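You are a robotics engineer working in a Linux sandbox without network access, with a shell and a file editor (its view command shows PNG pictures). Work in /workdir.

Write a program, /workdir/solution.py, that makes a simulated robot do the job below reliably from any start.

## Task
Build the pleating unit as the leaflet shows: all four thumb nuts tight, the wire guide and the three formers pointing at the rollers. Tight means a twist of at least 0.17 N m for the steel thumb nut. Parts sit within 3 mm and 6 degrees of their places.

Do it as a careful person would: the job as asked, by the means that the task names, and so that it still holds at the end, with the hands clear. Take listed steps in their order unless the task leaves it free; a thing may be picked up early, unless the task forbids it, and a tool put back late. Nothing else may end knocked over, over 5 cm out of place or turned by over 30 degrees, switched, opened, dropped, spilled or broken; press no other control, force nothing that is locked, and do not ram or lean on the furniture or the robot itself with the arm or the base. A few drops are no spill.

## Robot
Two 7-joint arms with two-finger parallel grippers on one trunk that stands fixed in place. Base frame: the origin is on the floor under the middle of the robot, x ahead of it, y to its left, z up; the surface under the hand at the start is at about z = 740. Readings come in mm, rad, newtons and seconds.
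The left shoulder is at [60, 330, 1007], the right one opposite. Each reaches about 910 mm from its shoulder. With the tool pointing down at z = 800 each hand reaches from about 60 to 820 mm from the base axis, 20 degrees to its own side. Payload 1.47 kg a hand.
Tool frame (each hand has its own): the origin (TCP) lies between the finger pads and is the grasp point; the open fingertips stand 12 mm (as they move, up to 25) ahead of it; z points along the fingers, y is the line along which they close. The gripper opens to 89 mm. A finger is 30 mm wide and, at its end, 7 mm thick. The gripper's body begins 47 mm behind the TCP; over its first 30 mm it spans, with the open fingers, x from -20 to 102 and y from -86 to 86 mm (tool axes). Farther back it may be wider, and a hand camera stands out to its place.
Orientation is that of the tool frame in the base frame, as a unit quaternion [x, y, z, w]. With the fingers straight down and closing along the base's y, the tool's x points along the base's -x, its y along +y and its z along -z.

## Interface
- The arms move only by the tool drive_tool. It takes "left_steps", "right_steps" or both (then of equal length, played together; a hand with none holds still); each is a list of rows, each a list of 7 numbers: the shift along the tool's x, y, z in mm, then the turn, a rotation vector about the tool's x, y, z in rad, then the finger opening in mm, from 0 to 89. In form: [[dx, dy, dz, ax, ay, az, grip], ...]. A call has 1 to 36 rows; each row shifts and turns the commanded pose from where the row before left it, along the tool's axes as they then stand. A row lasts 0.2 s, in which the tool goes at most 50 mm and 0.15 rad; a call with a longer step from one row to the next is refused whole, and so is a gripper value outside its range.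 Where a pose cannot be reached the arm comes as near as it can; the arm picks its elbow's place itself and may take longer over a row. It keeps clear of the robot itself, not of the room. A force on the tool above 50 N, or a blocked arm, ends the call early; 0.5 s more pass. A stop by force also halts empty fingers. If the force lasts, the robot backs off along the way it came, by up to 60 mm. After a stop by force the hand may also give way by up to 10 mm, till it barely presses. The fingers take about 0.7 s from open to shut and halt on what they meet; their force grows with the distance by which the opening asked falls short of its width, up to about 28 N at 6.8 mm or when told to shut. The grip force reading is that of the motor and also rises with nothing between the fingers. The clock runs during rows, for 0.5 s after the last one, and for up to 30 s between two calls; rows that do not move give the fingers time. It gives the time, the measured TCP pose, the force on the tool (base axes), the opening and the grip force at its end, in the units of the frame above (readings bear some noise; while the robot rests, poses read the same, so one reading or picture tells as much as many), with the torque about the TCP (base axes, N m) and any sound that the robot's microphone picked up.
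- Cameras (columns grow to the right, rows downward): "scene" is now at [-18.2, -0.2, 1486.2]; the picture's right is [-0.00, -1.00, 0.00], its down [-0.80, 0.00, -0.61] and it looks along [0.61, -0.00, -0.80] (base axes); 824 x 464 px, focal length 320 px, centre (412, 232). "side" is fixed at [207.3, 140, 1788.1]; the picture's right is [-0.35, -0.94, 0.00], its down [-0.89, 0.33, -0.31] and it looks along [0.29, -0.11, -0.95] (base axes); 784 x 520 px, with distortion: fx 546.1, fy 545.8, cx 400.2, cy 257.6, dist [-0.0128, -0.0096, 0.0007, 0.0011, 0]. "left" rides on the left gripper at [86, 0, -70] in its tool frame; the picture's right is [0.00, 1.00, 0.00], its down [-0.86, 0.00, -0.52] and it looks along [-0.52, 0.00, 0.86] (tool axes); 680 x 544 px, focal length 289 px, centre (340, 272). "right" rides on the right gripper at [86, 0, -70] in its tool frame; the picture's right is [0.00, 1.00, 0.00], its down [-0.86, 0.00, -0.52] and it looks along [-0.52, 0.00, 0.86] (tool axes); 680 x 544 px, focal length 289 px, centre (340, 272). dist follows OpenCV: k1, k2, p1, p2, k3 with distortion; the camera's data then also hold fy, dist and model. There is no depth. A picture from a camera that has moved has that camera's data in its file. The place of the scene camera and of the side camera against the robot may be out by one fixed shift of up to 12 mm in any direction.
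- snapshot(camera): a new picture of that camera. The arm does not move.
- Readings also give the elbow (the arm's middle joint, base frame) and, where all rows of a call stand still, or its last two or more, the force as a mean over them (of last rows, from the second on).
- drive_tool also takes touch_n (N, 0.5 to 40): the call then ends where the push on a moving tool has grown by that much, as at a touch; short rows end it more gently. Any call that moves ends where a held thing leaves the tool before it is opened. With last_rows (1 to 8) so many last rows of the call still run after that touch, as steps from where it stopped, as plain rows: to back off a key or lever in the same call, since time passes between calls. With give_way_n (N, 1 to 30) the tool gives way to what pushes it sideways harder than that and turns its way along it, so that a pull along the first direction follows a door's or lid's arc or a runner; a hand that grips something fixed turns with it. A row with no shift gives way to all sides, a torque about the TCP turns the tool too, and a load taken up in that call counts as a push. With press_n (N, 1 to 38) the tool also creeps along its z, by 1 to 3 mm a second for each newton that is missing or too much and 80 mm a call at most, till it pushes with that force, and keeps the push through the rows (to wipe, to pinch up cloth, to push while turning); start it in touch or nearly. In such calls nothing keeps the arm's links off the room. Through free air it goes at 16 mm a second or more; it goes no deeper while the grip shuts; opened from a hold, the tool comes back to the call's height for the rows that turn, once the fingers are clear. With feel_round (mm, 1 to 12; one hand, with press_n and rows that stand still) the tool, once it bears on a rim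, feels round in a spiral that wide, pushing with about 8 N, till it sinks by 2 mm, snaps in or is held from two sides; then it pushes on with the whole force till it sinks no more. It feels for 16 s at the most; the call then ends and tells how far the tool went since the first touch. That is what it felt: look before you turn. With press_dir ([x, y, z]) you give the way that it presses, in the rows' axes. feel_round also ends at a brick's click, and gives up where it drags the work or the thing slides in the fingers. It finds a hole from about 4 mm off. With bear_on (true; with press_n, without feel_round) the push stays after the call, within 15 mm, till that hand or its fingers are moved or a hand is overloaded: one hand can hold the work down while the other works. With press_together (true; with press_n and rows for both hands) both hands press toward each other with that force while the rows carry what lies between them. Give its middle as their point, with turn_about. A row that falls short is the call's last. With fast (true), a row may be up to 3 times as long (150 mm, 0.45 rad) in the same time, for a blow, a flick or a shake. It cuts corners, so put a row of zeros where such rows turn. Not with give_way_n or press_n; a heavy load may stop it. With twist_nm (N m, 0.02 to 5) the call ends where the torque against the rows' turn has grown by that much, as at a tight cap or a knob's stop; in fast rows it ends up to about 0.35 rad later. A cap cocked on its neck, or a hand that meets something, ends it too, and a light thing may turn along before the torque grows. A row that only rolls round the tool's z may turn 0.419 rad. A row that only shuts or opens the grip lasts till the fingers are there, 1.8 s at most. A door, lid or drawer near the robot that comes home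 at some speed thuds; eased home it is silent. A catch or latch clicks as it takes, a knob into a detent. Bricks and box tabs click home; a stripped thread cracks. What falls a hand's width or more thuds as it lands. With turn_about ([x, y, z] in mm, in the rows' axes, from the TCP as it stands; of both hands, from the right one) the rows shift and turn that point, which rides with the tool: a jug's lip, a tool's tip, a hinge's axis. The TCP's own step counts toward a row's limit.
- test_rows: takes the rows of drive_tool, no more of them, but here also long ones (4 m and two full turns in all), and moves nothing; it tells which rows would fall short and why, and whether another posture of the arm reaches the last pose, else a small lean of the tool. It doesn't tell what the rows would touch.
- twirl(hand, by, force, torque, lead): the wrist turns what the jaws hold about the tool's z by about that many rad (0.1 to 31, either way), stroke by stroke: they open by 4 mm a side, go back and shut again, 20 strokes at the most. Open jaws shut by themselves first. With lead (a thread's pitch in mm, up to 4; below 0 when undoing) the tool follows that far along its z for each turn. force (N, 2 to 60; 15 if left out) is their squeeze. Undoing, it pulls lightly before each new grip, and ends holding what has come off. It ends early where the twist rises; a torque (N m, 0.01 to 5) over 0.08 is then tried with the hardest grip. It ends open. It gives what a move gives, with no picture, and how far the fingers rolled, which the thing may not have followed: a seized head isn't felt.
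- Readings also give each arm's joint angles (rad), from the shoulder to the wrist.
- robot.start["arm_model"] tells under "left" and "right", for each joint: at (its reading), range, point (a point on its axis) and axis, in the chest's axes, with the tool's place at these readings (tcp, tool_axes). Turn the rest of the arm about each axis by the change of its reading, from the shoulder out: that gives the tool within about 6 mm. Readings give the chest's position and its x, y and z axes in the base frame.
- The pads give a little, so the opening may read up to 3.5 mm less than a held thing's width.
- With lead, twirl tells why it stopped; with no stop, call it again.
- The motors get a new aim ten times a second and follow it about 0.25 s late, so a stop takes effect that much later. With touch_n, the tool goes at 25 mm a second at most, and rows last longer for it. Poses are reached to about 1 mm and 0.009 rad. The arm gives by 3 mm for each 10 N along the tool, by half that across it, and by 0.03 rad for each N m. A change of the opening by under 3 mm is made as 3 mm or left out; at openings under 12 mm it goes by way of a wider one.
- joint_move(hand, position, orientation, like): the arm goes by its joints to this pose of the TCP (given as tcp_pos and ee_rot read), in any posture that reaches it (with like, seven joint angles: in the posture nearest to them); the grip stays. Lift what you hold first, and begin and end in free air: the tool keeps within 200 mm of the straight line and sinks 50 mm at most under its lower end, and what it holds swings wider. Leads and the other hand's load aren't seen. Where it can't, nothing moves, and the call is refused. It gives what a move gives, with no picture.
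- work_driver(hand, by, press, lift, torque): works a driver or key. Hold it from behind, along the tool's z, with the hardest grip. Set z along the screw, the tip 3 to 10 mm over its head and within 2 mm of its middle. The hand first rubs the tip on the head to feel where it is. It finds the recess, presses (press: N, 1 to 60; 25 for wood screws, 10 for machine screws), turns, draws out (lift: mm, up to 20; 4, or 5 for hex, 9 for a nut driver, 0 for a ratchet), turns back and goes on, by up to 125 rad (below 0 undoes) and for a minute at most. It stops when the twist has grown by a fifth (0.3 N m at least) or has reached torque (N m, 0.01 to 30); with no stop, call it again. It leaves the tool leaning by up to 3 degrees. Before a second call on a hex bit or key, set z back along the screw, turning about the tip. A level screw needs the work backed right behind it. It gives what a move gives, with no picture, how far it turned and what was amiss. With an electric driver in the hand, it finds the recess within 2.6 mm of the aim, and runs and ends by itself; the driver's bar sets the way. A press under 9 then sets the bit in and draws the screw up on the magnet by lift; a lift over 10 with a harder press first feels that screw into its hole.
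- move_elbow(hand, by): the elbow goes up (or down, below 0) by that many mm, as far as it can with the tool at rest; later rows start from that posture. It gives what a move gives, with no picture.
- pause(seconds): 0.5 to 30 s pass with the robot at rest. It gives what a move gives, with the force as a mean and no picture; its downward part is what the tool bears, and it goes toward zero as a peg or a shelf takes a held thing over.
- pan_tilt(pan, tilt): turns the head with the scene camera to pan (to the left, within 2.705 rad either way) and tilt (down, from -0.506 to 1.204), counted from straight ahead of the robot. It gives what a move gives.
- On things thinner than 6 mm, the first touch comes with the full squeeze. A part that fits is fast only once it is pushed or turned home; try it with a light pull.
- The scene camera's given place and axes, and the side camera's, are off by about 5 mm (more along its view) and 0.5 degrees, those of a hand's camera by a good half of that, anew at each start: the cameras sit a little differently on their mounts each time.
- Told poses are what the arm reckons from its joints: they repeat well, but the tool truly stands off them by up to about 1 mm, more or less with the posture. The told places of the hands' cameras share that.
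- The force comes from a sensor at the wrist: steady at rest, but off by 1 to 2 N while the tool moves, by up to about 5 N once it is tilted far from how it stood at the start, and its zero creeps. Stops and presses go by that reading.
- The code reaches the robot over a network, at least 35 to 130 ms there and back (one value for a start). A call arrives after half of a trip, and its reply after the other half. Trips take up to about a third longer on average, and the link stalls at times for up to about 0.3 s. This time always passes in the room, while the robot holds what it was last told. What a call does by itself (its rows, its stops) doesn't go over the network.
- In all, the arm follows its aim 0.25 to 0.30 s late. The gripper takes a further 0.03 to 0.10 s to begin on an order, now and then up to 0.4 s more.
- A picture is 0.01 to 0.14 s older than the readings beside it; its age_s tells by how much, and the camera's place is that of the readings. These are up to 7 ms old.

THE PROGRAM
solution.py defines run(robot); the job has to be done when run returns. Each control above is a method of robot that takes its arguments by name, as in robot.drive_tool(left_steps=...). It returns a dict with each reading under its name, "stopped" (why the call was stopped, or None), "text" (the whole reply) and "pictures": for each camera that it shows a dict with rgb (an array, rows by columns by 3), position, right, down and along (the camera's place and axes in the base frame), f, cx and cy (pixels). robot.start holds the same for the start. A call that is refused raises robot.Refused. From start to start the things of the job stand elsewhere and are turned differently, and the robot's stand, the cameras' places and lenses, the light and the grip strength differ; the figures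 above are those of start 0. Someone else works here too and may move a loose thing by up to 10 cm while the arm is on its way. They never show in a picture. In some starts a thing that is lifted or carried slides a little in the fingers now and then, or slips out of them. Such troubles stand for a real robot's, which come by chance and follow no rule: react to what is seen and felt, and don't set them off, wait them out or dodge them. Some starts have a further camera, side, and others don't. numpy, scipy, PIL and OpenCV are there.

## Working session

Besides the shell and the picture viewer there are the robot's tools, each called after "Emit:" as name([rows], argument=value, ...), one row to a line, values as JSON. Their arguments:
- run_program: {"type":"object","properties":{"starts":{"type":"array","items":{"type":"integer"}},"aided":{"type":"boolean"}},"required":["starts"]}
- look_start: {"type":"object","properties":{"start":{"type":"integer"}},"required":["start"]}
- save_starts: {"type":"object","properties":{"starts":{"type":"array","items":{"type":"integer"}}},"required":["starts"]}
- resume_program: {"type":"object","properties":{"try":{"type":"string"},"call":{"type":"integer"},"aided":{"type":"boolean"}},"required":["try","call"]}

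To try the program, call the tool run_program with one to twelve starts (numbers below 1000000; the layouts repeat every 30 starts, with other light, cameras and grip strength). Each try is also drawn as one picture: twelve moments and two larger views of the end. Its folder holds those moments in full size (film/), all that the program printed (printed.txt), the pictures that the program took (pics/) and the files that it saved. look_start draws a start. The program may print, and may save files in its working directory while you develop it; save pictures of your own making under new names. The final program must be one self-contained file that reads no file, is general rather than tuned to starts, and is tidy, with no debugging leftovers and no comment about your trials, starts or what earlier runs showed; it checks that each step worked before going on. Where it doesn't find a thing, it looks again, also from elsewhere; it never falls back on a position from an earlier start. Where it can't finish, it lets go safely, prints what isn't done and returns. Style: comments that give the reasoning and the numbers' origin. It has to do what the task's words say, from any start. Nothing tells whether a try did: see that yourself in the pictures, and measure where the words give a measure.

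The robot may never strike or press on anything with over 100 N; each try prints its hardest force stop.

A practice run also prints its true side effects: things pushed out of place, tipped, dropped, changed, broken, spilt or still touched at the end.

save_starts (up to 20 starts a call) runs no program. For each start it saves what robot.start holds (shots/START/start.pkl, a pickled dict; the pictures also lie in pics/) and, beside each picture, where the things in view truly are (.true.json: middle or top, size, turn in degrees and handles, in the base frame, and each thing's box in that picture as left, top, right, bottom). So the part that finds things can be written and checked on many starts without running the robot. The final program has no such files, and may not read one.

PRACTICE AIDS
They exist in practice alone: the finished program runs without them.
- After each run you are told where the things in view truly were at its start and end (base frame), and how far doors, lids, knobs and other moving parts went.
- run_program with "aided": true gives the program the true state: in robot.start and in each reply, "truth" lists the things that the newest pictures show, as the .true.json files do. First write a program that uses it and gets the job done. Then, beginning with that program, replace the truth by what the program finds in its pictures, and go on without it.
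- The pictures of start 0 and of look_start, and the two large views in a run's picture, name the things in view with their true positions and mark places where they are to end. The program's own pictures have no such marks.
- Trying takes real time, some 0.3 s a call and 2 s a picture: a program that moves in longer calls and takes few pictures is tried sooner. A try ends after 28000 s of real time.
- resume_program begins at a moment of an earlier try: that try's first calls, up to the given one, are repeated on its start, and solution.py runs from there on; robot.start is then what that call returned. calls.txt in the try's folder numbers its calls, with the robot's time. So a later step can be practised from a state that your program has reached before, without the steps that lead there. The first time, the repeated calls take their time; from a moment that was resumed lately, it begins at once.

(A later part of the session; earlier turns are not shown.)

```bash
cd /workdir && cat src/d_world.py src/f_plan.py
```

```text
# ---------------------------------------------------------------- the things on the table

LEAFLET = Shape().prism(rectangle(0, 12, -212, 212), 0, 305, STEEL)   # A3 on a board; origin at its foot
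LEAFLET_LEAN = 0.52
# The rack's two slots are 68 mm apart and hold a roller's axis 24 mm over the table.
RACK = (Shape().prism(rectangle(-72, 72, -10, 10), 0, 8, STEEL)
        .prism(rectangle(52, 72, -58, 58), 0, 20, STEEL).prism(rectangle(-72, -52, -58, 58), 0, 20, STEEL))
RACK_SLOT, RACK_AXIS = 34.0, 24.0


def find_plate(views):
    """The plate's rough pose: the one big slate-coloured patch in a map made from the views."""
    x, y = np.meshgrid(np.arange(330, 900, 3.0), np.arange(-400, 500, 3.0))
    grid = np.stack([x, y, np.full(x.shape, TABLE + PLATE_TOP)], -1)
    votes = np.zeros(x.shape)
    for view in views:
        pixels = view.project(grid)
        paint = view.look_up(view.paint, pixels)
        seen = view.inside(pixels) & view.look_up(view.open, pixels)
        votes += seen * ((paint == SLATE) - 1.0 * (paint == BARE))
    mask = cv2.morphologyEx((votes > 0).astype(np.uint8), cv2.MORPH_CLOSE, np.ones((5, 5)))
    count, labels, stats, _ = cv2.connectedComponentsWithStats(cv2.morphologyEx(mask, cv2.MORPH_OPEN, np.ones((9, 9))))
    for k in 1 + np.argsort(-stats[1:count, cv2.CC_STAT_AREA]):
        middle, sides, degrees = cv2.minAreaRect(grid[labels == k][:, :2].astype(np.float32))
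        if np.allclose(sorted(sides), 2 * np.array(PLATE_HALF), atol=25):
            yaw = np.radians(degrees + 90 * (sides[0] > sides[1]))
            return pose((*middle, TABLE), wrap(2 * yaw) / 2 * Z)   # the pegs are on the robot's side
    return None


def find_leaflet(views, plate):
    """The leaflet stands behind the plate: white just inside its edges, bare table just outside."""
    along, up = np.linspace(-205, 205, 30), np.linspace(8, 120, 12)
    probes = [np.vstack([np.column_stack([0 * along + min(d, 0), along, 0 * along + max(d, 0)])]
                        + [np.column_stack([0 * up, 0 * up + s * (210 - d), up]) for s in (-1, 1)])
              for d in (5, -6)]
    grid = np.stack(np.meshgrid(np.arange(150, 330, 3), np.arange(-140, 141, 5), [0]), -1).reshape(-1, 3)
    best = (-np.inf, None)
    for yaw in np.arange(-0.2, 0.201, 0.02):
        lean = pose(turn=yaw * Z) @ pose(turn=LEAFLET_LEAN * Y)
        score = 0
        for probe, wanted in zip(probes, (STEEL, BARE)):
            points = apply(plate, grid[:, None] + apply(lean, probe))
            for view in views:
                pixels = view.project(points)
                score = score + (view.inside(pixels) & view.look_up(view.open & (view.paint == wanted), pixels)).sum(1)
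        if score.max() > best[0]:
            best = (score.max(), plate @ shifted(lean, grid[score.argmax()]))
    return best[1]


def calibrate(views, plate):
    """Finds how one hand's camera truly sits, from views of the plate at several turns of the hand.

    The mount is off by about 3 mm and 0.3 degrees, each told pose by a few tenths of a mm.
    Gives the mount, the plate's pose as this arm reckons it, and the median miss in pixels.
    """
    spread = np.r_[[8, 8, 0.05], [4] * 3, [0.008] * 3, np.tile([0.3] * 3 + [0.001] * 3, len(views))]

    def unpack(x):
        x = x * spread
        T = pose(plate[:3, 3] + (x[0], x[1], 0), rotvec(plate) + x[2] * Z)
        return T, pose(x[3:6], x[6:9]), [pose(d[:3], d[3:]) for d in x[9:].reshape(-1, 6)]

    def misses(x):
        T, mount, slips = unpack(x)
        out = []
        for view, slip, (at, normal, found) in zip(views, slips, matches):
            view.place(mount @ slip)
            out.append(((found - view.project(apply(T, at))) * normal).sum(1))
        return np.concatenate(out)

    def cost(x):
        scale = max(0.3, span / 5)
        miss = misses(x) / scale
        return np.r_[np.sign(miss) * np.sqrt(np.log1p(miss ** 2)) * scale, 0.5 * x]

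    x = np.zeros(len(spread))
    for span in (16, 10, 6, 3, 2, 1.5):
        T, mount, slips = unpack(x)
        matches = []
        for view, slip in zip(views, slips):
            view.place(mount @ slip)
            at, along = view.edge_points(PLATE, T)
            if span > 3:     # at first only the outline, which nothing else resembles
                outline = np.max(abs(at[:, :2]) - PLATE_HALF, 1) > -1
                at, along = at[outline], along[outline]
            normal, found, slope = view.match_edges(T, at, along, span)
            matches.append((at[slope > 8], normal[slope > 8], found[slope > 8]))
        x = least_squares(cost, x, max_nfev=8).x
    T, mount, _ = unpack(x)
    return mount, T, np.median(abs(misses(x)))


@dataclass(eq=False)
class Part:
    kind: Kind
    T: np.ndarray
    propped: bool = False    # it lies on or against something else, so no resting pose fits
    quality: float = 0.0
    view: View = None        # the last view that bore it out
    stamp: int = 0

    def boxes(self):
        return self.kind.shape.boxes(self.T)

    def range(self, view):
        return np.linalg.norm(view.eye - self.T[:3, 3])


class World:
    """What is known of the table: plate, leaflet, rack, the loose parts and the fitted ones."""

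    def __init__(self, plate, leaflet):
        self.plate, self.leaflet, self.rack = plate, leaflet, None
        self.rack_range = np.inf     # from how far off the rack's place was seen
        self.loose, self.fitted = [], []
        self.clock = 0
        self.dropped = set()     # kinds of which a part may have fallen over

    def area(self, margin=0):
        """The table's top, which is 1200 x 840 mm with the plate in its middle."""
        x, y = self.plate[:2, 3]
        return x - 400 + margin, x + 410 - margin, y - 588 + margin, y + 588 - margin

    def floor(self, at):
        on_plate = (abs(apply(inv(self.plate), at)[:2]) < PLATE_HALF).all()
        return TABLE + PLATE_TOP * on_plate

    def of_kind(self, kind):
        return [p for p in self.loose if p.kind is kind]

    def forget(self, part):
        """Drops this sighting. If a later view has borne the part out, that sighting stays."""
        self.loose = [p for p in self.loose if p is not part]

    def obstacles(self, but=None):
        """Boxes round everything, but for one loose part or the loose parts of one kind."""
        boxes = PLATE.boxes(self.plate) + LEAFLET.boxes(self.leaflet)
        if self.rack is not None:
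            boxes += RACK.boxes(self.rack)
        parts = [p for p in self.loose if p is not but and p.kind is not but] + self.fitted
        return boxes + [b for p in parts for b in p.boxes()]

    def read(self, view, doubted=None):
        """Updates the loose parts from a view: follows the known ones, then explains what is left."""
        self.clock += 1
        classes = np.where(view.showing(self.area()), view.paint, UNSEEN).astype(np.uint8)
        classes[view.outline(LEAFLET, self.leaflet, 6)] = UNSEEN
        # What is known to be there is masked only where it shows its own colours: a part may lie in front.
        posts = Shape()
        posts.solids = PLATE.solids[1:]
        face = cv2.erode(view.outline(PLATE, self.plate).astype(np.uint8), np.ones((7, 7))) > 0
        dull = np.isin(classes, (STEEL, BLACK, BARE, SLATE))
        classes[view.outline(posts, self.plate, 2) & dull] = UNSEEN
        classes[view.outline(PLATE, self.plate, 3) & ~face & (classes == STEEL)] = UNSEEN
        for part in self.fitted:
            classes[view.outline(part.kind.shape, part.T, 3) & (dull | (classes == part.kind.paint))] = UNSEEN
        for kind in KINDS:
            if kind is NUT and self.rack is not None:
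                classes[view.outline(RACK, self.rack, 2) & (classes == STEEL)] = UNSEEN
            for part in self.of_kind(kind):
                self.follow(view, part, classes, part is doubted)
            wanted = kind.count - sum(p.kind is kind for p in self.fitted)
            if sum(p.stamp == self.clock for p in self.of_kind(kind)) < wanted:
                self.search(view, kind, classes, len(self.of_kind(kind)) < wanted and kind in self.dropped)
            # More of a kind than there are: the least sure one is something else.
            for part in sorted(self.of_kind(kind), key=lambda p: -p.quality)[wanted:]:
                self.loose.remove(part)
            for part in self.of_kind(kind):
                classes[view.outline(kind.shape, part.T, 2)] = UNSEEN
                if kind.family == "roller":
                    self.note_rack(part)

    def note_rack(self, roller):
        """A roller at rack height tells where the rack is: the bare one has the nearer slot."""
        if abs(roller.T[2, 3] - TABLE - RACK_AXIS) < 0.1 and roller.range(roller.view) < self.rack_range:
            self.rack_range = roller.range(roller.view)
            across = roller.T[:3, 1] * np.sign(roller.T[0, 1])
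            towards = 1 if roller.kind is BARE_ROLLER else -1
            self.rack = at_height(shifted(roller.T, towards * RACK_SLOT * across), TABLE)

    def judge(self, view, kind, T, propped, classes, spans=(5, 3, 2, 1.5)):
        """Refines a pose. Gives the part with its quality (0 to 1), and its share in view."""
        guesses = [T]
        if kind.family == "roller" and not propped:
            # It lies on the floor or in the rack. Bare flanks are fainter than their highlights: try close guesses.
            spans = (2.5, 2, 1.5)
            guesses = [pose(view.on_level(view.project(T[:3, 3]), z), (heading(T[:3, 0]) + a) * Z) @ pose(y * Y)
                       for z in (self.floor(T[:3, 3]) + 16, TABLE + RACK_AXIS)
                       for y in (0, -1.7, 1.7, -3.4, 3.4) for a in (0, -0.025, 0.025)]
        spread = (5, 5, 5, 0.15, 0.15, 0.15) if propped else (5, 5, 0, 0, 0, 0.15)
        T, support = max((view.fit(kind.shape, T, spread, spans=spans) for T in guesses), key=lambda fit: fit[1])
        right, _, share = view.agreement(kind.shape, T, classes)
        lowest = kind.shape.corners(T)[:, 2].min()
        sound = min(right, support) > 0.4 and lowest > TABLE - 4
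        if propped and kind.turns(T) % 1 == 0 and lowest < self.floor(T[:3, 3]) + 4:
            sound = False        # it is as good as resting, and the resting pose is the surer one
        return Part(kind, T, propped, sound * (right + support) / 2, view, self.clock), share

    def follow(self, view, part, classes, doubted):
        """Bears a known part out, or forgets it where bare table shows."""
        kind = part.kind
        right, bare, share = view.agreement(kind.shape, part.T, classes)
        if share < 0.5:
            return
        if right > 0.55 and part.range(view) > 1.15 * part.range(part.view) and not doubted:
            part.stamp = self.clock      # still there; the nearer sighting is the more exact
            classes[view.outline(kind.shape, part.T, 3)] = UNSEEN
            return
        found = [self.judge(view, kind, part.T, part.propped, classes)[0]] if right > 0.3 else []
        found = [new for new in found if new.quality > max(0.6, part.quality - 0.2)]
        patch = view.outline(kind.shape, part.T, 4) & (classes == kind.paint)
        if doubted and kind in self.dropped and patch.sum() > 30:      # which way up it lies is judged anew
            found += self.explain(view, kind, classes, np.argwhere(patch).mean(0)[::-1], patch.sum(), True)
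        if found:
            new = self.loose[self.loose.index(part)] = self.likeliest(view, found)
            classes[view.outline(kind.shape, new.T, 2)] = UNSEEN
        elif bare > 0.5 and (kind.paint != STEEL or view.evidence(kind.shape, part.T) < 0):
            self.forget(part)    # seen aslant, steel can take the table's colour, so its edges must be gone too

    def search(self, view, kind, classes, dropped):
        """Tries the kind's poses on each unexplained patch of its colour."""
        mask = (classes == kind.paint).astype(np.uint8)
        if kind.paint in (STEEL, BLACK):     # drop the thin rims that blur draws round other things
            mask = cv2.morphologyEx(cv2.morphologyEx(mask, cv2.MORPH_OPEN, np.ones((3, 3))),
                                    cv2.MORPH_CLOSE, np.ones((3, 3)))
        else:                                # a blade or tube may cut a block's patch in two
            mask = cv2.morphologyEx(mask, cv2.MORPH_CLOSE, np.ones((9, 9)))
        count, labels, stats, middles = cv2.connectedComponentsWithStats(mask)
        least, most = {"roller": (1500, 16000), "saddle": (500, 6000), "nut": (120, 2500),
                       "former": (60, 2500)}[kind.family]     # mm^2 that such a patch can have
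        for k in 1 + np.argsort(-stats[1:count, cv2.CC_STAT_AREA]):
            at = view.on_level(middles[k], TABLE + 15)
            depth = (at - view.eye) @ view.camera[:3, 2]
            area = np.count_nonzero(classes[labels == k] == kind.paint)
            if depth < 520 and least < area * (depth / view.focal) ** 2 < most:
                found = self.explain(view, kind, classes, middles[k], area, dropped)
                if found:
                    new = self.likeliest(view, found)
                    rivals = [p for p in self.loose if p.stamp < self.clock and clearance(p.boxes(), new.boxes()) < -4]
                    if not any(p.quality > new.quality and p.range(p.view) < new.range(view) for p in rivals):
                        self.loose = [p for p in self.loose if p not in rivals] + [new]
                    classes[view.outline(kind.shape, new.T, 2)] = UNSEEN

    def guesses(self, view, kind, classes, pixel, area, rest, floor):
        """The three turns and places at which a resting pose best covers the patch."""
        reach, step = (45, 0.08) if kind.family == "roller" else (16, 0.2)
        lift = (rest @ kind.shape.solids[0].box[0])[:3, 3]
        at = view.on_level(pixel, floor + lift[2])
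        halves = any(np.allclose(rest @ twin, HALF_TURNS[1] @ rest, atol=0.01) for twin in kind.twins)
        yaws = [0.0] if kind is NUT and abs(rest[2, 2]) > 0.9 else np.arange(0, np.pi * (2 - halves), step)
        slid = [view.slide(kind.shape, pose(at, yaw * Z) @ shifted(rest, -lift), classes, area, reach) for yaw in yaws]
        slid = [view.slide(kind.shape, T, classes, area, 6) for _, T in sorted(slid, key=lambda g: -g[0])[:3]]
        return [T for score, T in slid if score > 0.25]

    def explain(self, view, kind, classes, pixel, area, dropped):
        """The poses that explain a patch. Only a dropped part can lie otherwise than upright."""
        def judged(poses, propped, spans):
            parts = [self.judge(view, kind, T, propped, classes, spans) for T in poses]
            return [part for part, share in parts if share > 0.6 and part.quality > 0.62 + 0.1 * part.propped]

        floor = self.floor(view.on_level(pixel, TABLE + 20)) + 5 * (kind.family == "roller")
        rests = kind.rests if kind in self.dropped else kind.rests[:1]
        poses = [T for rest in rests for T in self.guesses(view, kind, classes, pixel, area, rest, floor)]
< truncated lines 266-319 >
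..., *formers]


@dataclass
class Grip:
    G: np.ndarray            # the tool's pose in the part's frame
    width: float
    cost: float
    square: bool             # the pads lie flat on the part, so its pose in the hand is known


def grips_for(kind):
    """All ways to pinch a kind's main solid: closing axis, lean about it, depth and sideways offset."""
    centre, half = kind.shape.solids[0].box
    half = abs(centre[:3, :3]) @ half
    closing = {"saddle": ((0, 0), (1, 1.5), (2, 1.5)), "former": ((0, 0), (1, 1.5), (2, 1.5)),
               "roller": ((1, 0),), "nut": ((0, 0),)}[kind.family]
    asides = (0,) if kind.family == "roller" else (0, -7, 7, -11, 11, *{"nut": [15], "saddle": [-20, 20]}.get(kind.family, []))
    grips = []
    for axis, cost in closing:
        width = 2 * half[axis] + (kind.family == "former" and axis == 2) * 3
        # Points of the pinched face; on a round part, of the line that the pads touch.
        extent = half * (np.arange(3) != axis) * {"nut": (0, 0, 1), "roller": (1, 0, 0)}.get(kind.family, 1)
        face = np.stack(np.meshgrid(*(np.linspace(-e, e, int(e) + 1) for e in extent)), -1).reshape(-1, 3)
        home = -Z if axis != 2 else -X
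        for y in (np.eye(3)[axis], -np.eye(3)[axis]):
            for lean in np.radians(np.arange(-180, 180, 7.5)):
                z = pose(turn=lean * y)[:3, :3] @ home
                x = np.cross(y, z)
                # Leant far, a finger's corner would meet the table unless the finger is set aside.
                for aside in asides:
                    under = face[abs(face @ x - aside) < 13]
                    if not len(under):
                        continue
                    first = (under @ z).min()
                    # Depth of the pads past the first point they cover. 13 mm holds well.
                    for depth in (11, 9, 7, 5, 4) if kind.family == "roller" else (18, 13, 11, 9, 7):
                        at = centre[:3, 3] + aside * x + (first + depth - tip_reach(width)) * z
                        price = cost + 0.008 * aside ** 2 + 0.15 * max(0, 13 - depth) + 0.01 * abs(18 - depth)
                        if kind.family == "roller" and depth < 9:      # only good for fetching it nearer
                            price += 3
                        G = pose_of_axes(at, x, y, z)
                        grips.append(Grip(G, width, price, True))
                        if kind.family in ("former", "saddle") and depth == 13 and width < 40 and abs(aside) != 7:
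                            # Far away, a lean across the pads may be the only one that gains reach.
                            pads = pose((0, 0, tip_reach(width) - 6))
                            grips += [Grip(G @ pads @ pose(turn=roll * X) @ inv(pads), width, price + 3 + 8 * abs(roll), False)
                                      for roll in (-0.39, -0.26, -0.13, 0.13, 0.26, 0.39)]
    return grips


def same_poses(kind, T):
    """The poses that a round part at T may as well be taken to have."""
    if kind is NUT:
        return [T @ pose(turn=a * Z) for a in np.arange(0, np.pi, np.pi / 12)]
    if kind.family == "roller":
        return [T @ pose(turn=a * X) for a in np.radians(np.arange(-45, 46, 3.75))]
    return [T]


def nearest_twin(kind, T, other):
    """The pose that looks the same as T and is turned least against the other."""
    T = min((T @ twin for twin in kind.twins), key=lambda T: angle(T, other))
    if kind.family in ("nut", "roller"):
        a, b = (P[:3, 2 if kind is NUT else 0] for P in (other, T))
        if a @ b > 0.5:
            T = shifted(pose(turn=np.cross(a, b)) @ shifted(other, -other[:3, 3]), T[:3, 3])
    return T


@dataclass
class Plan:
    hand: Hand
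    part: Part
    grip: Grip
    G: np.ndarray            # the tool's pose in the frame of the part as it lies
    opening: float           # of the fingers on their way in
    cost: float
    seat: Seat = None        # where it goes: a seat, or a spot on the table
    goal: np.ndarray = None  # the tool's pose there, for a seat in the plate's frame
    drop: float = 0.0        # how far over its place the part has to be let go

    @property
    def seated(self):
        """The part's pose in its seat, in the plate's frame."""
        return self.goal @ inv(self.G)


class Planner:
    def __init__(self, world, hands):
        self.world, self.hands = world, hands
        self.grips = {kind.name: grips_for(kind) for kind in KINDS}
        self.failed = []         # (hand, tool pose) of grips that didn't work

    def room(self, tool, openings, obstacles, floor):
        """Least gap round the hand, down at the part and on its straight way there."""
        if min(lowest(tool, opening) for opening in openings) < floor + FLOOR_GAP:
            return -1.0
        gap = clearance([b for opening in openings for b in hand_boxes(tool, opening)], obstacles)
        if gap > 0:
            way = [b for back in (20, 45, 75, 110) for b in hand_boxes(tool @ pose((0, 0, -back)), max(openings))]
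            gap = min(gap, clearance(way, obstacles))
        return gap

    def pick_room(self, plan):
        """Least gap to other things. It is below 0 too if the hand would meet the part before the pads do."""
        part, grip, tool = plan.part, plan.grip, plan.part.T @ plan.G
        if part.kind.family == "former" and clearance(hand_boxes(tool, grip.width + 5), part.boxes()[1:]) < 0:
            return -1.0
        if not grip.square and clearance(hand_boxes(tool, plan.opening), part.boxes()) < 1.5:
            return -1.0
        return self.room(tool, (grip.width, plan.opening), self.world.obstacles(but=part), self.world.floor(part.T[:3, 3]))

    def picks(self, part, hands=None):
        """Ways to take the part up, cheapest first; room round the hand isn't checked yet."""
        grips = self.grips[part.kind.name]
        G = np.array([g.G for g in grips])
        plans = []
        for T in same_poses(part.kind, part.T):
            tools = T @ G
            lean = np.arccos(np.clip(-tools[:, 2, 2], -1, 1))
            # The camera stands out on the tool's +x side and mustn't be leant toward the table.
            usable = (lean < 1.2) & (tools[:, 2, 0] > -0.5) & ((abs(tools[:, 2, 1]) < 0.4) | (part.kind.family == "roller"))
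            for i in np.flatnonzero(usable):
                if lowest(tools[i], grips[i].width) < TABLE + FLOOR_GAP:
                    continue
                own_lean = np.arccos(np.clip(-grips[i].G[2, 2], -1, 1))
                if part.kind.family == "roller" and own_lean > 0.55:
                    continue
                for hand in hands or self.hands:
                    if hand.spare_reach(tools[i]) > 5:
                        cost = grips[i].cost + 3 * lean[i] + 3 * own_lean * (part.kind.family == "roller")
                        cost += 0.15 * abs(hand.last_joint(tools[i])) + 0.3 * (hand.spare_reach(tools[i]) < 20)
                        cost += 2 * sum(h is hand and distance(F, tools[i]) < 12 and angle(F, tools[i]) < 0.3
                                        for h, F in self.failed)
                        plans.append(Plan(hand, part, grips[i], inv(part.T) @ tools[i], 0, cost))
        return sorted(plans, key=lambda p: p.cost)

    def can_pick(self, plan):
        """Checks reach and room, and sets the opening: as wide as there is room for."""
        tool = plan.part.T @ plan.G
        if not (plan.hand.reaches(tool) and plan.hand.reaches(backed_off(tool))):
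            return False
        for spare, needed in ((18, 4.0), (11, 2.5), (7, 1.5)):
            plan.opening = min(WIDE, plan.grip.width + spare)
            if self.pick_room(plan) > needed:
                return True
        return False

    def can_seat(self, plan, seat):
        """Checks that the hand can bring the part to the seat in this grip, and notes how."""
        kind, hand, grip = seat.kind, plan.hand, plan.grip
        if not grip.square:
            return False
        if kind is NUT:      # it is turned about the tool's z, so it must be held on that axis
            if np.linalg.norm(grip.G[:2, 3]) > 0.1 or grip.G[2, 2] > -0.999:
                return False
            goals = [seat.T @ pose(turn=a * Z) @ grip.G for a in (np.pi / 2, -np.pi / 2)]
            goals = [g for g in goals if g[0, 0] > 0]
        else:
            goals = [seat.T @ twin @ grip.G for twin in kind.twins]
        plate, obstacles = self.world.plate, self.world.obstacles(but=plan.part)
        loose = [b for p in self.world.loose if p is not plan.part for b in p.boxes()]
        if clearance(kind.shape.boxes(plate @ seat.T), loose) < 0:
            return False
        for goal in sorted(goals, key=lambda g: abs(hand.last_joint(plate @ g))):
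            tool = plate @ goal
            if tool[2, 2] > -0.85 or not (hand.reaches(tool) and hand.reaches(shifted(tool, (seat.entry + 14) * Z))):
                continue
            # A saddle slides down its studs by itself, so it may be let go a little early.
            for drop in range(0, 13, 2) if kind.family == "saddle" else (0,):
                if self.room(shifted(tool, drop * Z), (grip.width + 7,), obstacles, TABLE + PLATE_TOP) > 1.2:
                    plan.seat, plan.goal, plan.drop = seat, goal, drop
                    return True
        return False

    def direct(self, parts, seats, hands=None):
        """The best way to take one of the parts straight to one of the seats, or None."""
        best, tried = None, {}
        for plan in sorted((p for part in parts for p in self.picks(part, hands)), key=lambda p: p.cost):
            if plan.cost > (best.cost if best else 3.6):
                break
            key = (plan.hand.side, id(plan.grip))
            if key not in tried:
                near = sorted(seats, key=lambda s: -plan.hand.sign * s.T[1, 3])
                tried[key] = any(self.can_seat(plan, seat) for seat in near) and (plan.seat, plan.goal, plan.drop)
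            if tried[key] and self.can_pick(plan):
                plan.seat, plan.goal, plan.drop = tried[key]
                plan.cost += 0.1 * plan.drop + 0.4 * (plan.opening < min(WIDE, plan.grip.width + 12))
                if best is None or plan.cost < best.cost:
                    best = plan
        return best

    def spots(self, part, towards):
        """Free places on the table in easy reach, the roomiest and nearest first."""
        x0, x1, y0, y1 = self.world.area(90)
        x, y = np.meshgrid(np.arange(max(x0, 340), 640, 25), np.arange(max(y0, -430), min(y1, 430), 25))
        grid = np.column_stack([x.ravel(), y.ravel(), np.full(x.size, TABLE + 8)])
        free = np.min([np.linalg.norm(np.maximum(abs(apply(inv(B), grid)) - half, 0), axis=1)
                       for B, half in self.world.obstacles(but=part)], 0)
        size = np.linalg.norm(part.kind.shape.corners(np.eye(4))[:, :2], axis=1).max()
        cost = (np.linalg.norm(grid - towards, axis=1) + 0.3 * np.linalg.norm(grid - part.T[:3, 3], axis=1)
                - 6 * np.minimum(free - size, 35))
        order = [i for i in np.argsort(cost) if free[i] > min(size, 60) + 8]
        kept = []
        for i in order:
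            if all(np.linalg.norm(grid[i] - k) > 45 for k in kept):
                kept.append(grid[i] * (1, 1, 0) + TABLE * Z)
        return kept

    def put_downs(self, plan, rest, towards):
        """Poses of the part on the table, resting that way, that this grip allows."""
        part, hand, shape = plan.part, plan.hand, plan.part.kind.shape
        obstacles = self.world.obstacles(but=part)
        yaws = np.arange(0, 2 * np.pi, np.pi / 6)
        for spot in self.spots(part, towards):
            poses = [pose(spot, yaw * Z) @ rest for yaw in yaws]
            for T in sorted(poses, key=lambda T: abs(hand.last_joint(T @ plan.G))):
                tool = shifted(T @ plan.G, plan.drop * Z)
                if not (hand.reaches(tool) and hand.reaches(backed_off(tool))):
                    continue
                gap = self.room(tool, (plan.grip.width, min(WIDE, plan.grip.width + 14)), obstacles, TABLE - 1)
                if gap > 10 and clearance(shape.boxes(T), obstacles) > 12:
                    yield T

    def turnings(self, parts, turns):
        """Picks after which a part can be set down that many regrips from upright, each with that rest."""
        found = []
        for part in parts:
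            kind = part.kind
            rests = [resting(kind.shape, up) for up, t in kind.all_ups if t == turns]
            for plan in self.picks(part):
                if (kind.family, turns) in (("roller", 0), ("nut", 1)):      # a round part rests on any side
                    up = -plan.G[:3, 2] * ((1, 1, 0) if kind is NUT else (0, 1, 1))
                    rests = [resting(kind.shape, up)] if np.linalg.norm(up) > 0.35 else []
                for rest in rests:
                    tool = rest @ plan.G
                    drop = max(0, FLOOR_GAP - 0.5 - lowest(tool, plan.grip.width))
                    # A nut is too small for the fingers to clear the table both before and after a quarter turn.
                    if tool[2, 2] < -0.35 and abs(tool[2, 1]) < 0.4 and drop <= 10 * (kind is NUT):
                        cost = plan.cost + 4 * np.arccos(min(1, -tool[2, 2])) ** 2 + 0.5 * drop
                        found.append((cost, plan, rest, drop))
        for _, plan, rest, drop in sorted(found, key=lambda f: f[0]):
            if self.can_pick(plan):
                plan.drop = drop
                yield plan, rest

    def relay(self, parts, seats):
        """A way to set a part down where it can be taken to a seat from, or at least nearer to upright."""
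        towards = min(((self.world.plate @ s.T)[:3, 3] for s in seats),
                      key=lambda at: np.linalg.norm(at - parts[0].T[:3, 3]))
        towards = np.array([towards[0] - 180, 0.6 * towards[1], TABLE])
        for turns in (0, 1, 2):
            for plan, rest in islice(self.turnings(parts, turns), 8):
                for T in islice(self.put_downs(plan, rest, towards), 24):
                    if self.leads_on(plan.part, T, seats, turns):
                        plan.goal = shifted(T @ plan.G, plan.drop * Z)
                        return plan
        return None

    def leads_on(self, part, T, seats, turns):
        """Whether the part, if it lay at T, could be taken to a seat or turned nearer to upright."""
        lying, part.T = part.T, T
        try:
            if turns:
                return any(next(self.turnings([part], fewer), None) for fewer in range(turns))
            plan = self.direct([part], seats)
            return plan is not None and plan.cost < 2.2
        finally:
            part.T = lying


def backed_off(tool):
    """The pose on the tool's own axis from which the hand looks at a part and travels."""
    return tool @ pose((0, 0, -np.clip((TRAVEL - tool[2, 3]) / -tool[2, 2], 0, 150)))
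```

```bash
cd /workdir && cat src/c_view.py; cat dev/lib.py; cat dev/ed.py
```

```text
# ---------------------------------------------------------------- one picture

CAMERA_AXES = pose(turn=-np.arctan2(86, 143) * Y) @ pose_of_axes((0, 0, 0), Y, -X, Z)


class View:
    """A hand camera's picture with the camera's pose and a colour class for each pixel."""

    def __init__(self, picture, tcp, opening, mount=None, tint=None):
        self.rgb = picture["rgb"].astype(np.float32)
        self.focal = picture["f"]
        self.centre = np.array([picture["cx"], picture["cy"]]) - 0.5   # pixel middles are whole numbers
        self.size = np.array(self.rgb.shape[1::-1])
        self.opening = opening
        # The picture's axes are given more finely than the tool's quaternion.
        u, _, vt = np.linalg.svd(np.column_stack([picture[k] for k in ("right", "down", "along")]))
        self.tool = pose_of_axes(tcp, *(u @ vt @ CAMERA_AXES[:3, :3].T).T)
        self.set_mount(mount)
        self.tint = self.table_tint() if tint is None else tint
        self.paint = self.classify()

    def place(self, mount):
        self.camera = self.tool @ pose(CAMERA_AT) @ CAMERA_AXES @ mount
        self.eye = self.camera[:3, 3]

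    def set_mount(self, mount):
        """mount: how the camera truly sits against its drawing; None while that is unknown."""
        self.place(np.eye(4) if mount is None else mount)
        self.fingers = Shape(step=100)
        for T, half in finger_boxes(self.opening):
            self.fingers.prism(rectangle(-half[0], half[0], -half[1], half[1]), -half[2], half[2], BLACK, T)
        # The gripper's body fills the rows from 465 on; an unknown mount shifts the fingers by 15 px.
        hand = self.outline(self.fingers, self.tool, 15 if mount is None else 3)
        hand[465:] = True
        self.open = ~hand

    def project(self, points):
        q = (points - self.eye) @ self.camera[:3, :3]
        return q[..., :2] / np.maximum(q[..., 2:], 5.0) * self.focal + self.centre

    def on_level(self, pixels, z):
        """Where the rays through these pixels meet the height z (far away if they don't)."""
        q = (np.asarray(pixels, float) - self.centre) / self.focal
        rays = np.concatenate([q, np.ones(q.shape[:-1] + (1,))], -1) @ self.camera[:3, :3].T
        return self.eye + rays * (z - self.eye[2]) / np.minimum(rays[..., 2:], -1e-3)

    def inside(self, pixels, border=3):
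        return ((pixels >= border) & (pixels < self.size - 1 - border)).all(-1)

    def look_up(self, image, pixels):
        u, v = np.moveaxis(np.clip(np.round(pixels), 0, self.size - 1).astype(int), -1, 0)
        return image[v, u]

    def outline(self, shape, T, grow=0):
        """Mask of the pixels that the shape covers."""
        mask = np.zeros(self.rgb.shape[:2], np.uint8)
        for solid in shape.solids:
            fill(mask, self.project(apply(T, solid.corners)), 1)
        if grow:
            mask = cv2.dilate(mask, cv2.getStructuringElement(cv2.MORPH_ELLIPSE, (2 * grow + 1,) * 2))
        return mask > 0

    def showing(self, area):
        """Mask of the pixels that look at this piece (x0, x1, y0, y1) of the table."""
        x, y, _ = np.moveaxis(self.on_level(np.indices(self.size).T, TABLE), -1, 0)
        return (x > area[0]) & (x < area[1]) & (y > area[2]) & (y < area[3]) & self.open

    def table_tint(self):
        """The table's colour with green as 1. It is the commonest colour; clipped pixels don't count."""
        rgb = self.rgb[self.showing((300, 780, -480, 560))]
        rgb = rgb[(rgb[:, 1] > np.percentile(rgb[:, 1], 30))]
        rgb = rgb[rgb[:, 1] <= max(245, np.percentile(rgb[:, 1], 15))]
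        return np.median(rgb / rgb[:, 1:2], 0)

    def classify(self):
        """Colours are taken against the table's, which removes the camera's cast and exposure."""
        smooth = cv2.GaussianBlur(self.rgb, (0, 0), 0.8)
        rgb = smooth / self.tint.astype(np.float32)
        hue, sat, value = cv2.split(cv2.cvtColor(rgb, cv2.COLOR_RGB2HSV))
        # The table is pale green, so against it grey steel lacks green, by 7 % or so.
        soft = cv2.GaussianBlur(rgb, (0, 0), 1.0)
        pink = (soft[..., 0] + soft[..., 2]) / (2 * soft[..., 1] + 1) - 1
        table = value[self.open & (sat < 0.05) & (value > 60)]
        value = value / (np.percentile(table, 70) if len(table) > 500 else np.percentile(value, 90))
        paint = np.full(hue.shape, BARE, np.uint8)
        paint[(pink > 0.024) & ((smooth[..., 1] < 245) | (value > 1.1)) | (value > 1.3)] = STEEL
        paint[(value < 0.6) & (sat > 0.1) & (hue > 200) & (hue < 305)] = SLATE
        paint[value < 0.36] = BLACK
        # Hues: red 3, orange 20, gold 36 and yellow 42, green 143, blue 224, purple 264.
        for code, first, last, least in ((RED, -20, 11, 0.4), (ORANGE, 11, 28, 0.4), (AMBER, 28, 65, 0.35),
                                         (GREEN, 110, 175, 0.3), (BLUE, 205, 243, 0.42), (PURPLE, 250, 290, 0.3)):
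            paint[((hue - first) % 360 < last - first) & (sat > least) & (value > 0.22)] = code
        return paint

    def edge_points(self, shape, T, hiders=()):
        """The shape's edge points that face the camera and that nothing hides, with their directions."""
        eye = apply(inv(T), self.eye)
        at, along, one, other = shape.edges.transpose(1, 0, 2)
        front = [((eye - at) * normal).sum(1) > 0 for normal in (one, other)]
        bend = (one * other).sum(1)
        facet = (bend > 0.9) & (bend < 0.9999)     # between facets of a round wall: seen only in outline
        keep = (front[0] ^ front[1]) | (front[0] & ~facet)
        at, along = at[keep], along[keep]
        points = apply(T, at)
        pixels = self.project(points)
        seen = self.inside(pixels, 5) & (pixels[:, 1] < 465)
        seen &= self.look_up(self.open, pixels) | (apply(inv(self.tool), points)[:, 2] < 45)
        for body, B in [(shape, T), (self.fingers, self.tool), *hiders]:
            index = np.flatnonzero(seen)
            seen[index[hidden(body, B, points[index], self.eye)]] = False
        return at[seen], along[seen]

    def match_edges(self, T, at, along, span):
        """Looks across each model edge for the strongest change of colour within `span` pixels.

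        Gives the normals in the picture, the pixels found and the steepness there.
        """
        if not len(at):
            return np.zeros((0, 2)), np.zeros((0, 2)), np.zeros(0)
        pixels = self.project(apply(T, at))
        tangent = unit(self.project(apply(T, at + 0.1 * along)) - pixels)
        normal = tangent[:, ::-1] * (1, -1)
        steps = np.arange(-span - 1.5, span + 1.6, 0.5)
        profile = 0
        for aside in (-1, 0, 1):
            q = ((pixels + aside * tangent)[:, None] + steps[:, None] * normal[:, None]).astype(np.float32)
            profile = profile + cv2.remap(self.rgb, q[..., 0], q[..., 1], cv2.INTER_LINEAR,
                                          borderMode=cv2.BORDER_REPLICATE) / 3
        slope = np.linalg.norm(profile[:, 2:] - profile[:, :-2], axis=2)
        steps = steps[1:-1]
        peak = (slope[:, 2:-2] >= slope[:, 1:-3]) & (slope[:, 2:-2] >= slope[:, 3:-1])
        # The root keeps a faint edge in place from losing to a strong one farther off.
        score = peak * np.sqrt(slope[:, 2:-2]) * np.exp(-(steps[2:-2] / span) ** 2)
        i, rows = score.argmax(1) + 2, np.arange(len(at))
        a, b, c = (slope[rows, i + k] for k in (-2, 0, 2))
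        offset = steps[i] + np.clip(0.5 * (a - c) / np.minimum(a - 2 * b + c, -1e-6), -0.5, 0.5)
        return normal, pixels + offset[:, None] * normal, b * (score.max(1) > 0)

    def fit(self, shape, T, spread, axes=np.eye(4), spans=(5, 3, 2, 1.5), hiders=()):
        """Moves the pose till the model's edges lie on the picture's.

        spread: how far it may be off, as three shifts and three turns along `axes`.
        Gives the pose and the share of the model's edges that the picture bears out.
        """
        R, spread, change, support = axes[:3, :3], np.asarray(spread, float), np.zeros(6), 0.0
        start = T
        for span in spans:
            at, along = self.edge_points(shape, T, hiders)
            if len(at) < 12:
                return T, 0.0
            normal, found, slope = self.match_edges(T, at, along, span)
            trust = np.clip((slope - 2) / 8, 0, 1)     # grain alone gives 2 grey levels a pixel
            for _ in range(4):
                points = apply(T, at)
                pixels = self.project(points)
                miss = ((found - pixels) * normal).sum(1)
                # Pixels along the normal for each mm that a point moves.
                depth = (points - self.eye) @ self.camera[:3, 2]
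                lean = -((pixels - self.centre) * normal).sum(1)
                pull = np.column_stack([normal * self.focal, lean]) / depth[:, None] @ self.camera[:3, :3].T
                J = np.hstack([pull @ R, np.cross(points - T[:3, 3], pull) @ R]) * spread
                weight = trust / (1 + (miss / max(0.4, span / 3)) ** 2) ** 2
                change += spread * np.linalg.solve(J.T * weight @ J + np.eye(6),
                                                   J.T @ (weight * miss) - change / np.maximum(spread, 1e-9))
                T = pose(start[:3, 3] + R @ change[:3], R @ change[3:]) @ shifted(start, -start[:3, 3])
            support = np.mean((abs(miss) < 0.9) & (slope > 3.5))
            if shape.long and span == spans[0]:
                shift = max(np.arange(-26, 27, 1.3), key=lambda x: self.ends(T @ pose(x * X), at, along)[0])
                start, T = shifted(start, shift * T[:3, 0]), shifted(T, shift * T[:3, 0])
        return T, min(support, self.ends(T, at, along)[1] + 0.2) if shape.long else support

    def ends(self, T, at, along):
        """How steep the picture is on the edges across a long part's axis, and the share of them borne out."""
        across = abs(along[:, 0]) < 0.5
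        at, along = at[across], along[across]
        normal, found, slope = self.match_edges(T, at, along, 1.5)
        pixels = self.project(apply(T, at))
        weight = (normal * unit(self.project(apply(T, at + X)) - pixels)).sum(1) ** 4
        weight = weight / (weight.sum() + 1e-9) * (abs(((found - pixels) * normal).sum(1)) < 1.3)
        return weight @ np.sqrt(slope), weight @ (slope > 3.5)

    def evidence(self, shape, T):
        """Edge points borne out, less those that are not. A notch or hole on the right face tips this."""
        at, along = self.edge_points(shape, T)
        normal, found, slope = self.match_edges(T, at, along, 1.5)
        miss = ((found - self.project(apply(T, at))) * normal).sum(1)
        return 2 * np.count_nonzero((abs(miss) < 0.9) & (slope > 3.5)) - len(at)

    def best_fit(self, shape, guesses, handicap, spread, axes, hiders=()):
        """Fits from each guess. Gives the best pose, after the handicap for unlikely ones, and its quality."""
        fits = []
        for guess in guesses:
            T, support = self.fit(shape, guess, spread, axes, (4, 2.5, 1.5), hiders)
            fits.append((support - handicap(T), support, T))
        fits = sorted(fits, key=lambda f: -f[0])[:5]
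        colours = [self.agreement(shape, T)[0] for _, _, T in fits]
        (_, support, T), right = max(zip(fits, colours), key=lambda f: f[0][0] + 0.5 * f[1])
        dbg("   fit", support, right)  #D
        return T, min(support, right + 0.3)

    def render(self, shape, T, scale=1.0):
        """The colour classes that the shape would show, on a canvas of its own, and that canvas's corner."""
        eye = apply(inv(T), self.eye)
        polygons = [np.clip(self.project(apply(T, s.corners)), -300, 980) for s in shape.solids]
        low = np.floor(np.vstack(polygons).min(0)) - 5
        size = np.ceil((np.vstack(polygons).max(0) + 5 - low) * scale).astype(int)
        drawn = np.zeros(size[::-1], np.uint8)
        facing = [s.planes[s.planes[:, :3] @ eye > s.planes[:, 3]] for s in shape.solids]
        # Another solid is in front of the main one if it lies beyond a face that the eye sees.
        ahead = [(s.corners @ facing[0][:, :3].T > facing[0][:, 3] - 0.1).all(0).any() for s in shape.solids]
        for k in sorted(range(len(ahead)), key=lambda k: (bool(ahead[k]), k == 0)):
            solid, faces, polygon = shape.solids[k], facing[k], (polygons[k] - low) * scale
            if solid.paint == STEEL:
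                # Steel that mirrors the table looks like the table, so only faces that mirror upward count.
                fill(drawn, polygon, UNSEEN)
                sight = unit(solid.corners.mean(0) - eye)
                upward = (sight - 2 * (faces[:, :3] @ sight)[:, None] * faces[:, :3]) @ T[2, :3] > 0.1
                polygon = polygon[(abs(solid.corners @ faces[upward, :3].T - faces[upward, 3]) < 1e-6).any(1)]
            if len(polygon):
                fill(drawn, polygon, solid.paint)
        for ring, normal in shape.holes:
            if (eye - ring[0]) @ normal > 0:
                fill(drawn, (self.project(apply(T, ring)) - low) * scale, BLACK)
        return drawn, low

    def window(self, image, low, size, scale=1.0):
        """A piece of a class image, from the corner `low` on; UNSEEN beyond the picture."""
        M = np.array([[1 / scale, 0, low[0]], [0, 1 / scale, low[1]]])
        return cv2.warpAffine(image, M, tuple(int(n) for n in size), borderValue=UNSEEN,
                              flags=cv2.INTER_NEAREST | cv2.WARP_INVERSE_MAP)

    def agreement(self, shape, T, classes=None):
        """Shares of the shape: in its right colour, shown as bare table or plate, and in view.

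        Its own colour spilling over the outline counts against the first.
        """
        drawn, low = self.render(shape, T)
        classes = np.where(self.open, self.paint, UNSEEN).astype(np.uint8) if classes is None else classes
        shown = self.window(classes, low, drawn.shape[::-1])
        body = (drawn > 0).astype(np.uint8)
        judged = (drawn > 0) & (drawn != UNSEEN)
        seen = judged & (shown != UNSEEN)
        if not seen.any():
            return 0.0, 0.0, 0.0
        ring = cv2.dilate(body, np.ones((9, 9))) > cv2.dilate(body, np.ones((5, 5)))
        paint = shape.solids[0].paint
        right = (shown == drawn) | (drawn == BLACK) & (shown == paint)     # a far hole blurs away
        spill = np.mean(shown[ring] == paint)
        return (right[seen].mean() - 0.5 * spill, np.isin(shown[seen], (BARE, SLATE)).mean(),
                seen.sum() / judged.sum())

    def slide(self, shape, T, classes, blob_area, reach):
        """Shifts a guessed pose level, by up to `reach` mm, to where its colours fit best."""
        per_mm = self.focal / ((T[:3, 3] - self.eye) @ self.camera[:3, 2])
        scale = min(1.0, 0.6 / per_mm)
        drawn, low = self.render(shape, T, scale)
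        margin = int(reach * per_mm * scale) + 1
        shown = self.window(classes, low - margin / scale, np.add(drawn.shape[::-1], 2 * margin), scale)

        def overlap(a, b):
            return cv2.matchTemplate(a.astype(np.float32), b.astype(np.float32), cv2.TM_CCORR)

        paint = shape.solids[0].paint
        covered = overlap(shown == paint, drawn == paint)
        right = covered + sum(overlap(shown == p, drawn == p) for p in {STEEL, BLACK} - {paint} if p in drawn)
        judged = (drawn > 0) & (drawn != UNSEEN)
        union = judged.sum() - 0.7 * overlap(shown == UNSEEN, judged) + 1
        score = right / (union + np.maximum(blob_area * scale ** 2 - covered, 0))
        _, best, _, where = cv2.minMaxLoc(score)
        pixel = self.project(T[:3, 3]) + (np.array(where) - margin) / scale
        return best, shifted(T, self.on_level(pixel, T[2, 3]) - T[:3, 3])


def fill(image, pixels, value):
    """Paints the convex hull of the pixels, placed to a sixteenth of a pixel."""
    hull = cv2.convexHull(np.round(np.clip(pixels, -3000, 3000) * 16).astype(np.int32))
    cv2.fillConvexPoly(image, hull, int(value), shift=4)


def hidden(shape, T, points, eye):
    """Which points a shape hides from the eye. It is shrunk by 0.3 mm, not to hide its own edges."""
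    points, eye = apply(inv(T), points), apply(inv(T), eye)
    out = np.zeros(len(points), bool)
    for solid in shape.solids:
        normals, reach = solid.planes[:, :3], solid.planes[:, 3] - 0.3
        rate = (points - eye) @ normals.T
        t = (reach - normals @ eye) / np.where(abs(rate) < 1e-9, 1e-9, rate)
        out |= np.where(rate < 0, t, 0).max(1) < np.minimum(np.where(rate < 0, 1, t).min(1), 1)
    return out


import glob,pickle,sys,json,time
src=''.join(open(f).read() for f in sorted(glob.glob('/workdir/src/*.py')))
open('/workdir/tmp/all.py','w').write(src)
exec(compile(src,'/workdir/tmp/all.py','exec'))
np.set_printoptions(suppress=True,precision=2,linewidth=200)
def loadv(f,mount=None,tint=None):
    d=pickle.load(open(f,'rb')); p=d['pic']
    if p['rgb'].ndim<3: p['rgb']=cv2.imdecode(p['rgb'],1)
    h=d['cam']; v=View(p,np.array(d['state'][h+'_tcp_pos'],float),d['state'][h+'_opening'],mount,tint); v.truth=d.get('truth'); v.hand=h; v.told=np.array(p['position']); v.state=d['state']
    return v
PAL=np.array([[0,0,0],[190,220,190],[230,0,0],[255,120,0],[230,200,0],[0,150,0],[0,60,255],[150,0,220],[20,20,20],[90,90,140],[255,200,255],[0,0,0]],np.uint8)
def show(ims,cols,out='tmp/a.png',sc=1):
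    ims=[np.clip(i,0,255).astype(np.uint8) for i in ims]
    while len(ims)%cols: ims.append(np.zeros_like(ims[0]))
    im=np.vstack([np.hstack(ims[i:i+cols]) for i in range(0,len(ims),cols)])[:,:,::-1]
    cv2.imwrite(out,cv2.resize(im,None,fx=sc,fy=sc,interpolation=cv2.INTER_AREA))
def draw(v,items,sc=1,gain=1):
    im=np.clip(cv2.resize(v.rgb,None,fx=sc,fy=sc,interpolation=cv2.INTER_CUBIC)*gain,0,255).astype(np.uint8)
    for shape,T in items:
        at,_=v.edge_points(shape,T)
        for u in (v.project(apply(T,at))+.5)*sc-.5: cv2.circle(im,tuple(np.round(u).astype(int).tolist()),1 if sc>2 else 0,(255,0,255),-1)
    return im
NAMES={'gold saddle':GOLD_SADDLE,'black saddle':BLACK_SADDLE,'blue saddle':BLUE_SADDLE,'bare metal roller':BARE_ROLLER,'red rubber roller':RED_ROLLER,'steel thumb nut':NUT,'purple pleat former':PURPLE_FORMER,'green pleat former':GREEN_FORMER,'yellow pleat former':YELLOW_FORMER,'orange wire guide':WIRE_GUIDE}
def truthT(t):
    k=NAMES[t['name']]; T=pose(t['centre'],np.radians(t['yaw'])*Z)
    if k.family=='former': T=at_height(T@pose((0,-19.,0)),t['foot_top_z'][0])
    return k,T
def compare(W,truth,verbose=False):
    left=list(W.loose); out=[]; E=[]
    for t in truth:
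        k,T=truthT(t); c=[p for p in left if p.kind is k and distance(p.T,T)<15]
        if not c: out.append(f'MISS {k.name} {T[:2,3]}'); continue
        p=c[0]; left.remove(p); a=0 if k is NUT else min(np.linalg.norm(rotvec(inv(T)@p.T@w)) for w in k.twins); d=distance(p.T,T); E.append((d,p.quality))
        if verbose or d>4 or a>.08 or p.kind.turns(p.T): out.append(f'{k.name} d={p.T[:3,3]-T[:3,3]} a={a:.2f} rest={p.kind.turns(p.T)} q={p.quality:.2f}')
    out+=[f'EXTRA {p.kind.name} {p.T[:2,3]} q={p.quality:.2f} rest={p.kind.turns(p.T)}' for p in left]
    E=np.array(E); return f'n={len(E)} dmed={np.median(E[:,0]):.1f} qmin={E[:,1].min():.2f} qmed={np.median(E[:,1]):.2f} '+'; '.join(out)
import os
exec(open('/workdir/dev/hook.py').read())
_LOG=sys.stdout
def records(run):
    f=open(f'/workdir/runs/{run}/rec.pkl','rb'); start=pickle.load(f); out=[]
    while True:
        try: out.append(pickle.load(f))
        except EOFError: break
    files=sorted(glob.glob(f'/workdir/runs/{run}/pics/*.png')); files=[x for x in files if not os.path.basename(x).startswith('000')]
    snaps=[r for r in out if r[0]=='snapshot']
    assert len(files)==len(snaps),(len(files),len(snaps))
    for r,x in zip(snaps,files): r[2]['file']=x
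    return start,out
class Done(BaseException): pass
class Replay:
    replay=True
    class Refused(Exception): pass
    def __init__(s,run,stop=None):
        global _REC
        s.start,s.rec=records(run); s.n=0; s.t=0; s.stop=stop; s.truth={}; _REC=s
    def __getattr__(s,name):
        def call(**k):
            if s.n>=len(s.rec) or s.n==s.stop: raise Done('end')
            nm,kk,r=s.rec[s.n]
            if nm!=name or set(k)!=set(kk) or kk.get('camera')!=k.get('camera'): raise Done(f'diverged at {s.n}: {nm} vs {name}')
            s.n+=1
            if isinstance(r,str): raise s.Refused(r)
            s.t=r.get('time',s.t)
            for x in r.get('truth') or []: s.truth[x['name'],tuple(x['centre'])]=x
            if name=='snapshot':
                r=dict(r); r['pictures']={c:{**p,'rgb':cv2.imread(r['file'])[:,:,::-1].copy()} for c,p in r['pictures'].items()}
            return r
        return call
def replay(run,stop=None):
    R=Replay(run,stop); job=Job(R)
    try: job.build()
    except Done as e: print('replay:',e)
    return job,R
def snapviews(run,job=None):
    start,rec=records(run); st=dict(start); out={}
    for n,(nm,k,r) in enumerate(rec,1):
        if isinstance(r,str): continue
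        if nm=='snapshot':
            h=k['camera']; H=job and [x for x in job.hands if x.side==h][0]
            out[n]=(lambda r=r,h=h,p=st[h+'_tcp_pos'],o=st[h+'_opening'],H=H: View({**r['pictures'][h],'rgb':cv2.imread(r['file'])[:,:,::-1].copy()},np.array(p,float),max(o,0),H and H.mount,H and H.tint))
        else: st.update(r)
    return out
def calib(run):
    job=Job(Replay(run))
    for l in open(f'/workdir/runs/{run}/log.txt'):
        if 'calibrated' in l:
            side=l.split()[3]; a=[np.array(x.split(),float) for x in re.findall(r'\[([^\]t]*)\]',l)]
            yaw=float(l.split(']')[-1].split()[0])
            h=[h for h in job.hands if h.side==side][0]; h.mount=pose(a[0],a[1]*1e-3); h.plate=pose((*a[2],TABLE),yaw*1e-3*Z)
    V=snapviews(run,job); start,rec=records(run)
    for h in job.hands:
        h.tint=np.median([V[n]().tint for n in sorted(V)[:4] if rec[n-1][1]['camera']==h.side],0)
    return job,snapviews(run,job),rec
def crop(v,at,half,sc,items=(),gain=1.0):
    u=np.round(v.project(np.array(at,float))).astype(int); im=draw(v,items,sc,gain)
    im=np.pad(im,((half*sc,)*2,(half*sc,)*2,(0,0))); u=np.clip(u,0,v.size-1)
    return im[u[1]*sc:(u[1]+2*half)*sc,u[0]*sc:(u[0]+2*half)*sc]
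def truth_at(rec,n):
    for r in rec[:n][::-1]:
        if not isinstance(r[2],str) and r[2].get('truth'): return r[2]['truth']
def world_at(job,V,log=None):
    plate=between(job.hands[0].plate,job.hands[1].plate,.5)
    views=[V[k]() for k in sorted(V)[:12]]
    W=World(plate,find_leaflet(views,plate))
    for v in sorted(views,key=lambda v:-v.eye[2]):
        W.read(v)
        if log: log(W,v)
    return W
def sub(f,a,b):
    import glob
    f=glob.glob('/workdir/src/'+f+'*')[0]
    s=open(f).read(); assert s.count(a)==1,(f,s.count(a),a); open(f,'w').write(s.replace(a,b))
```

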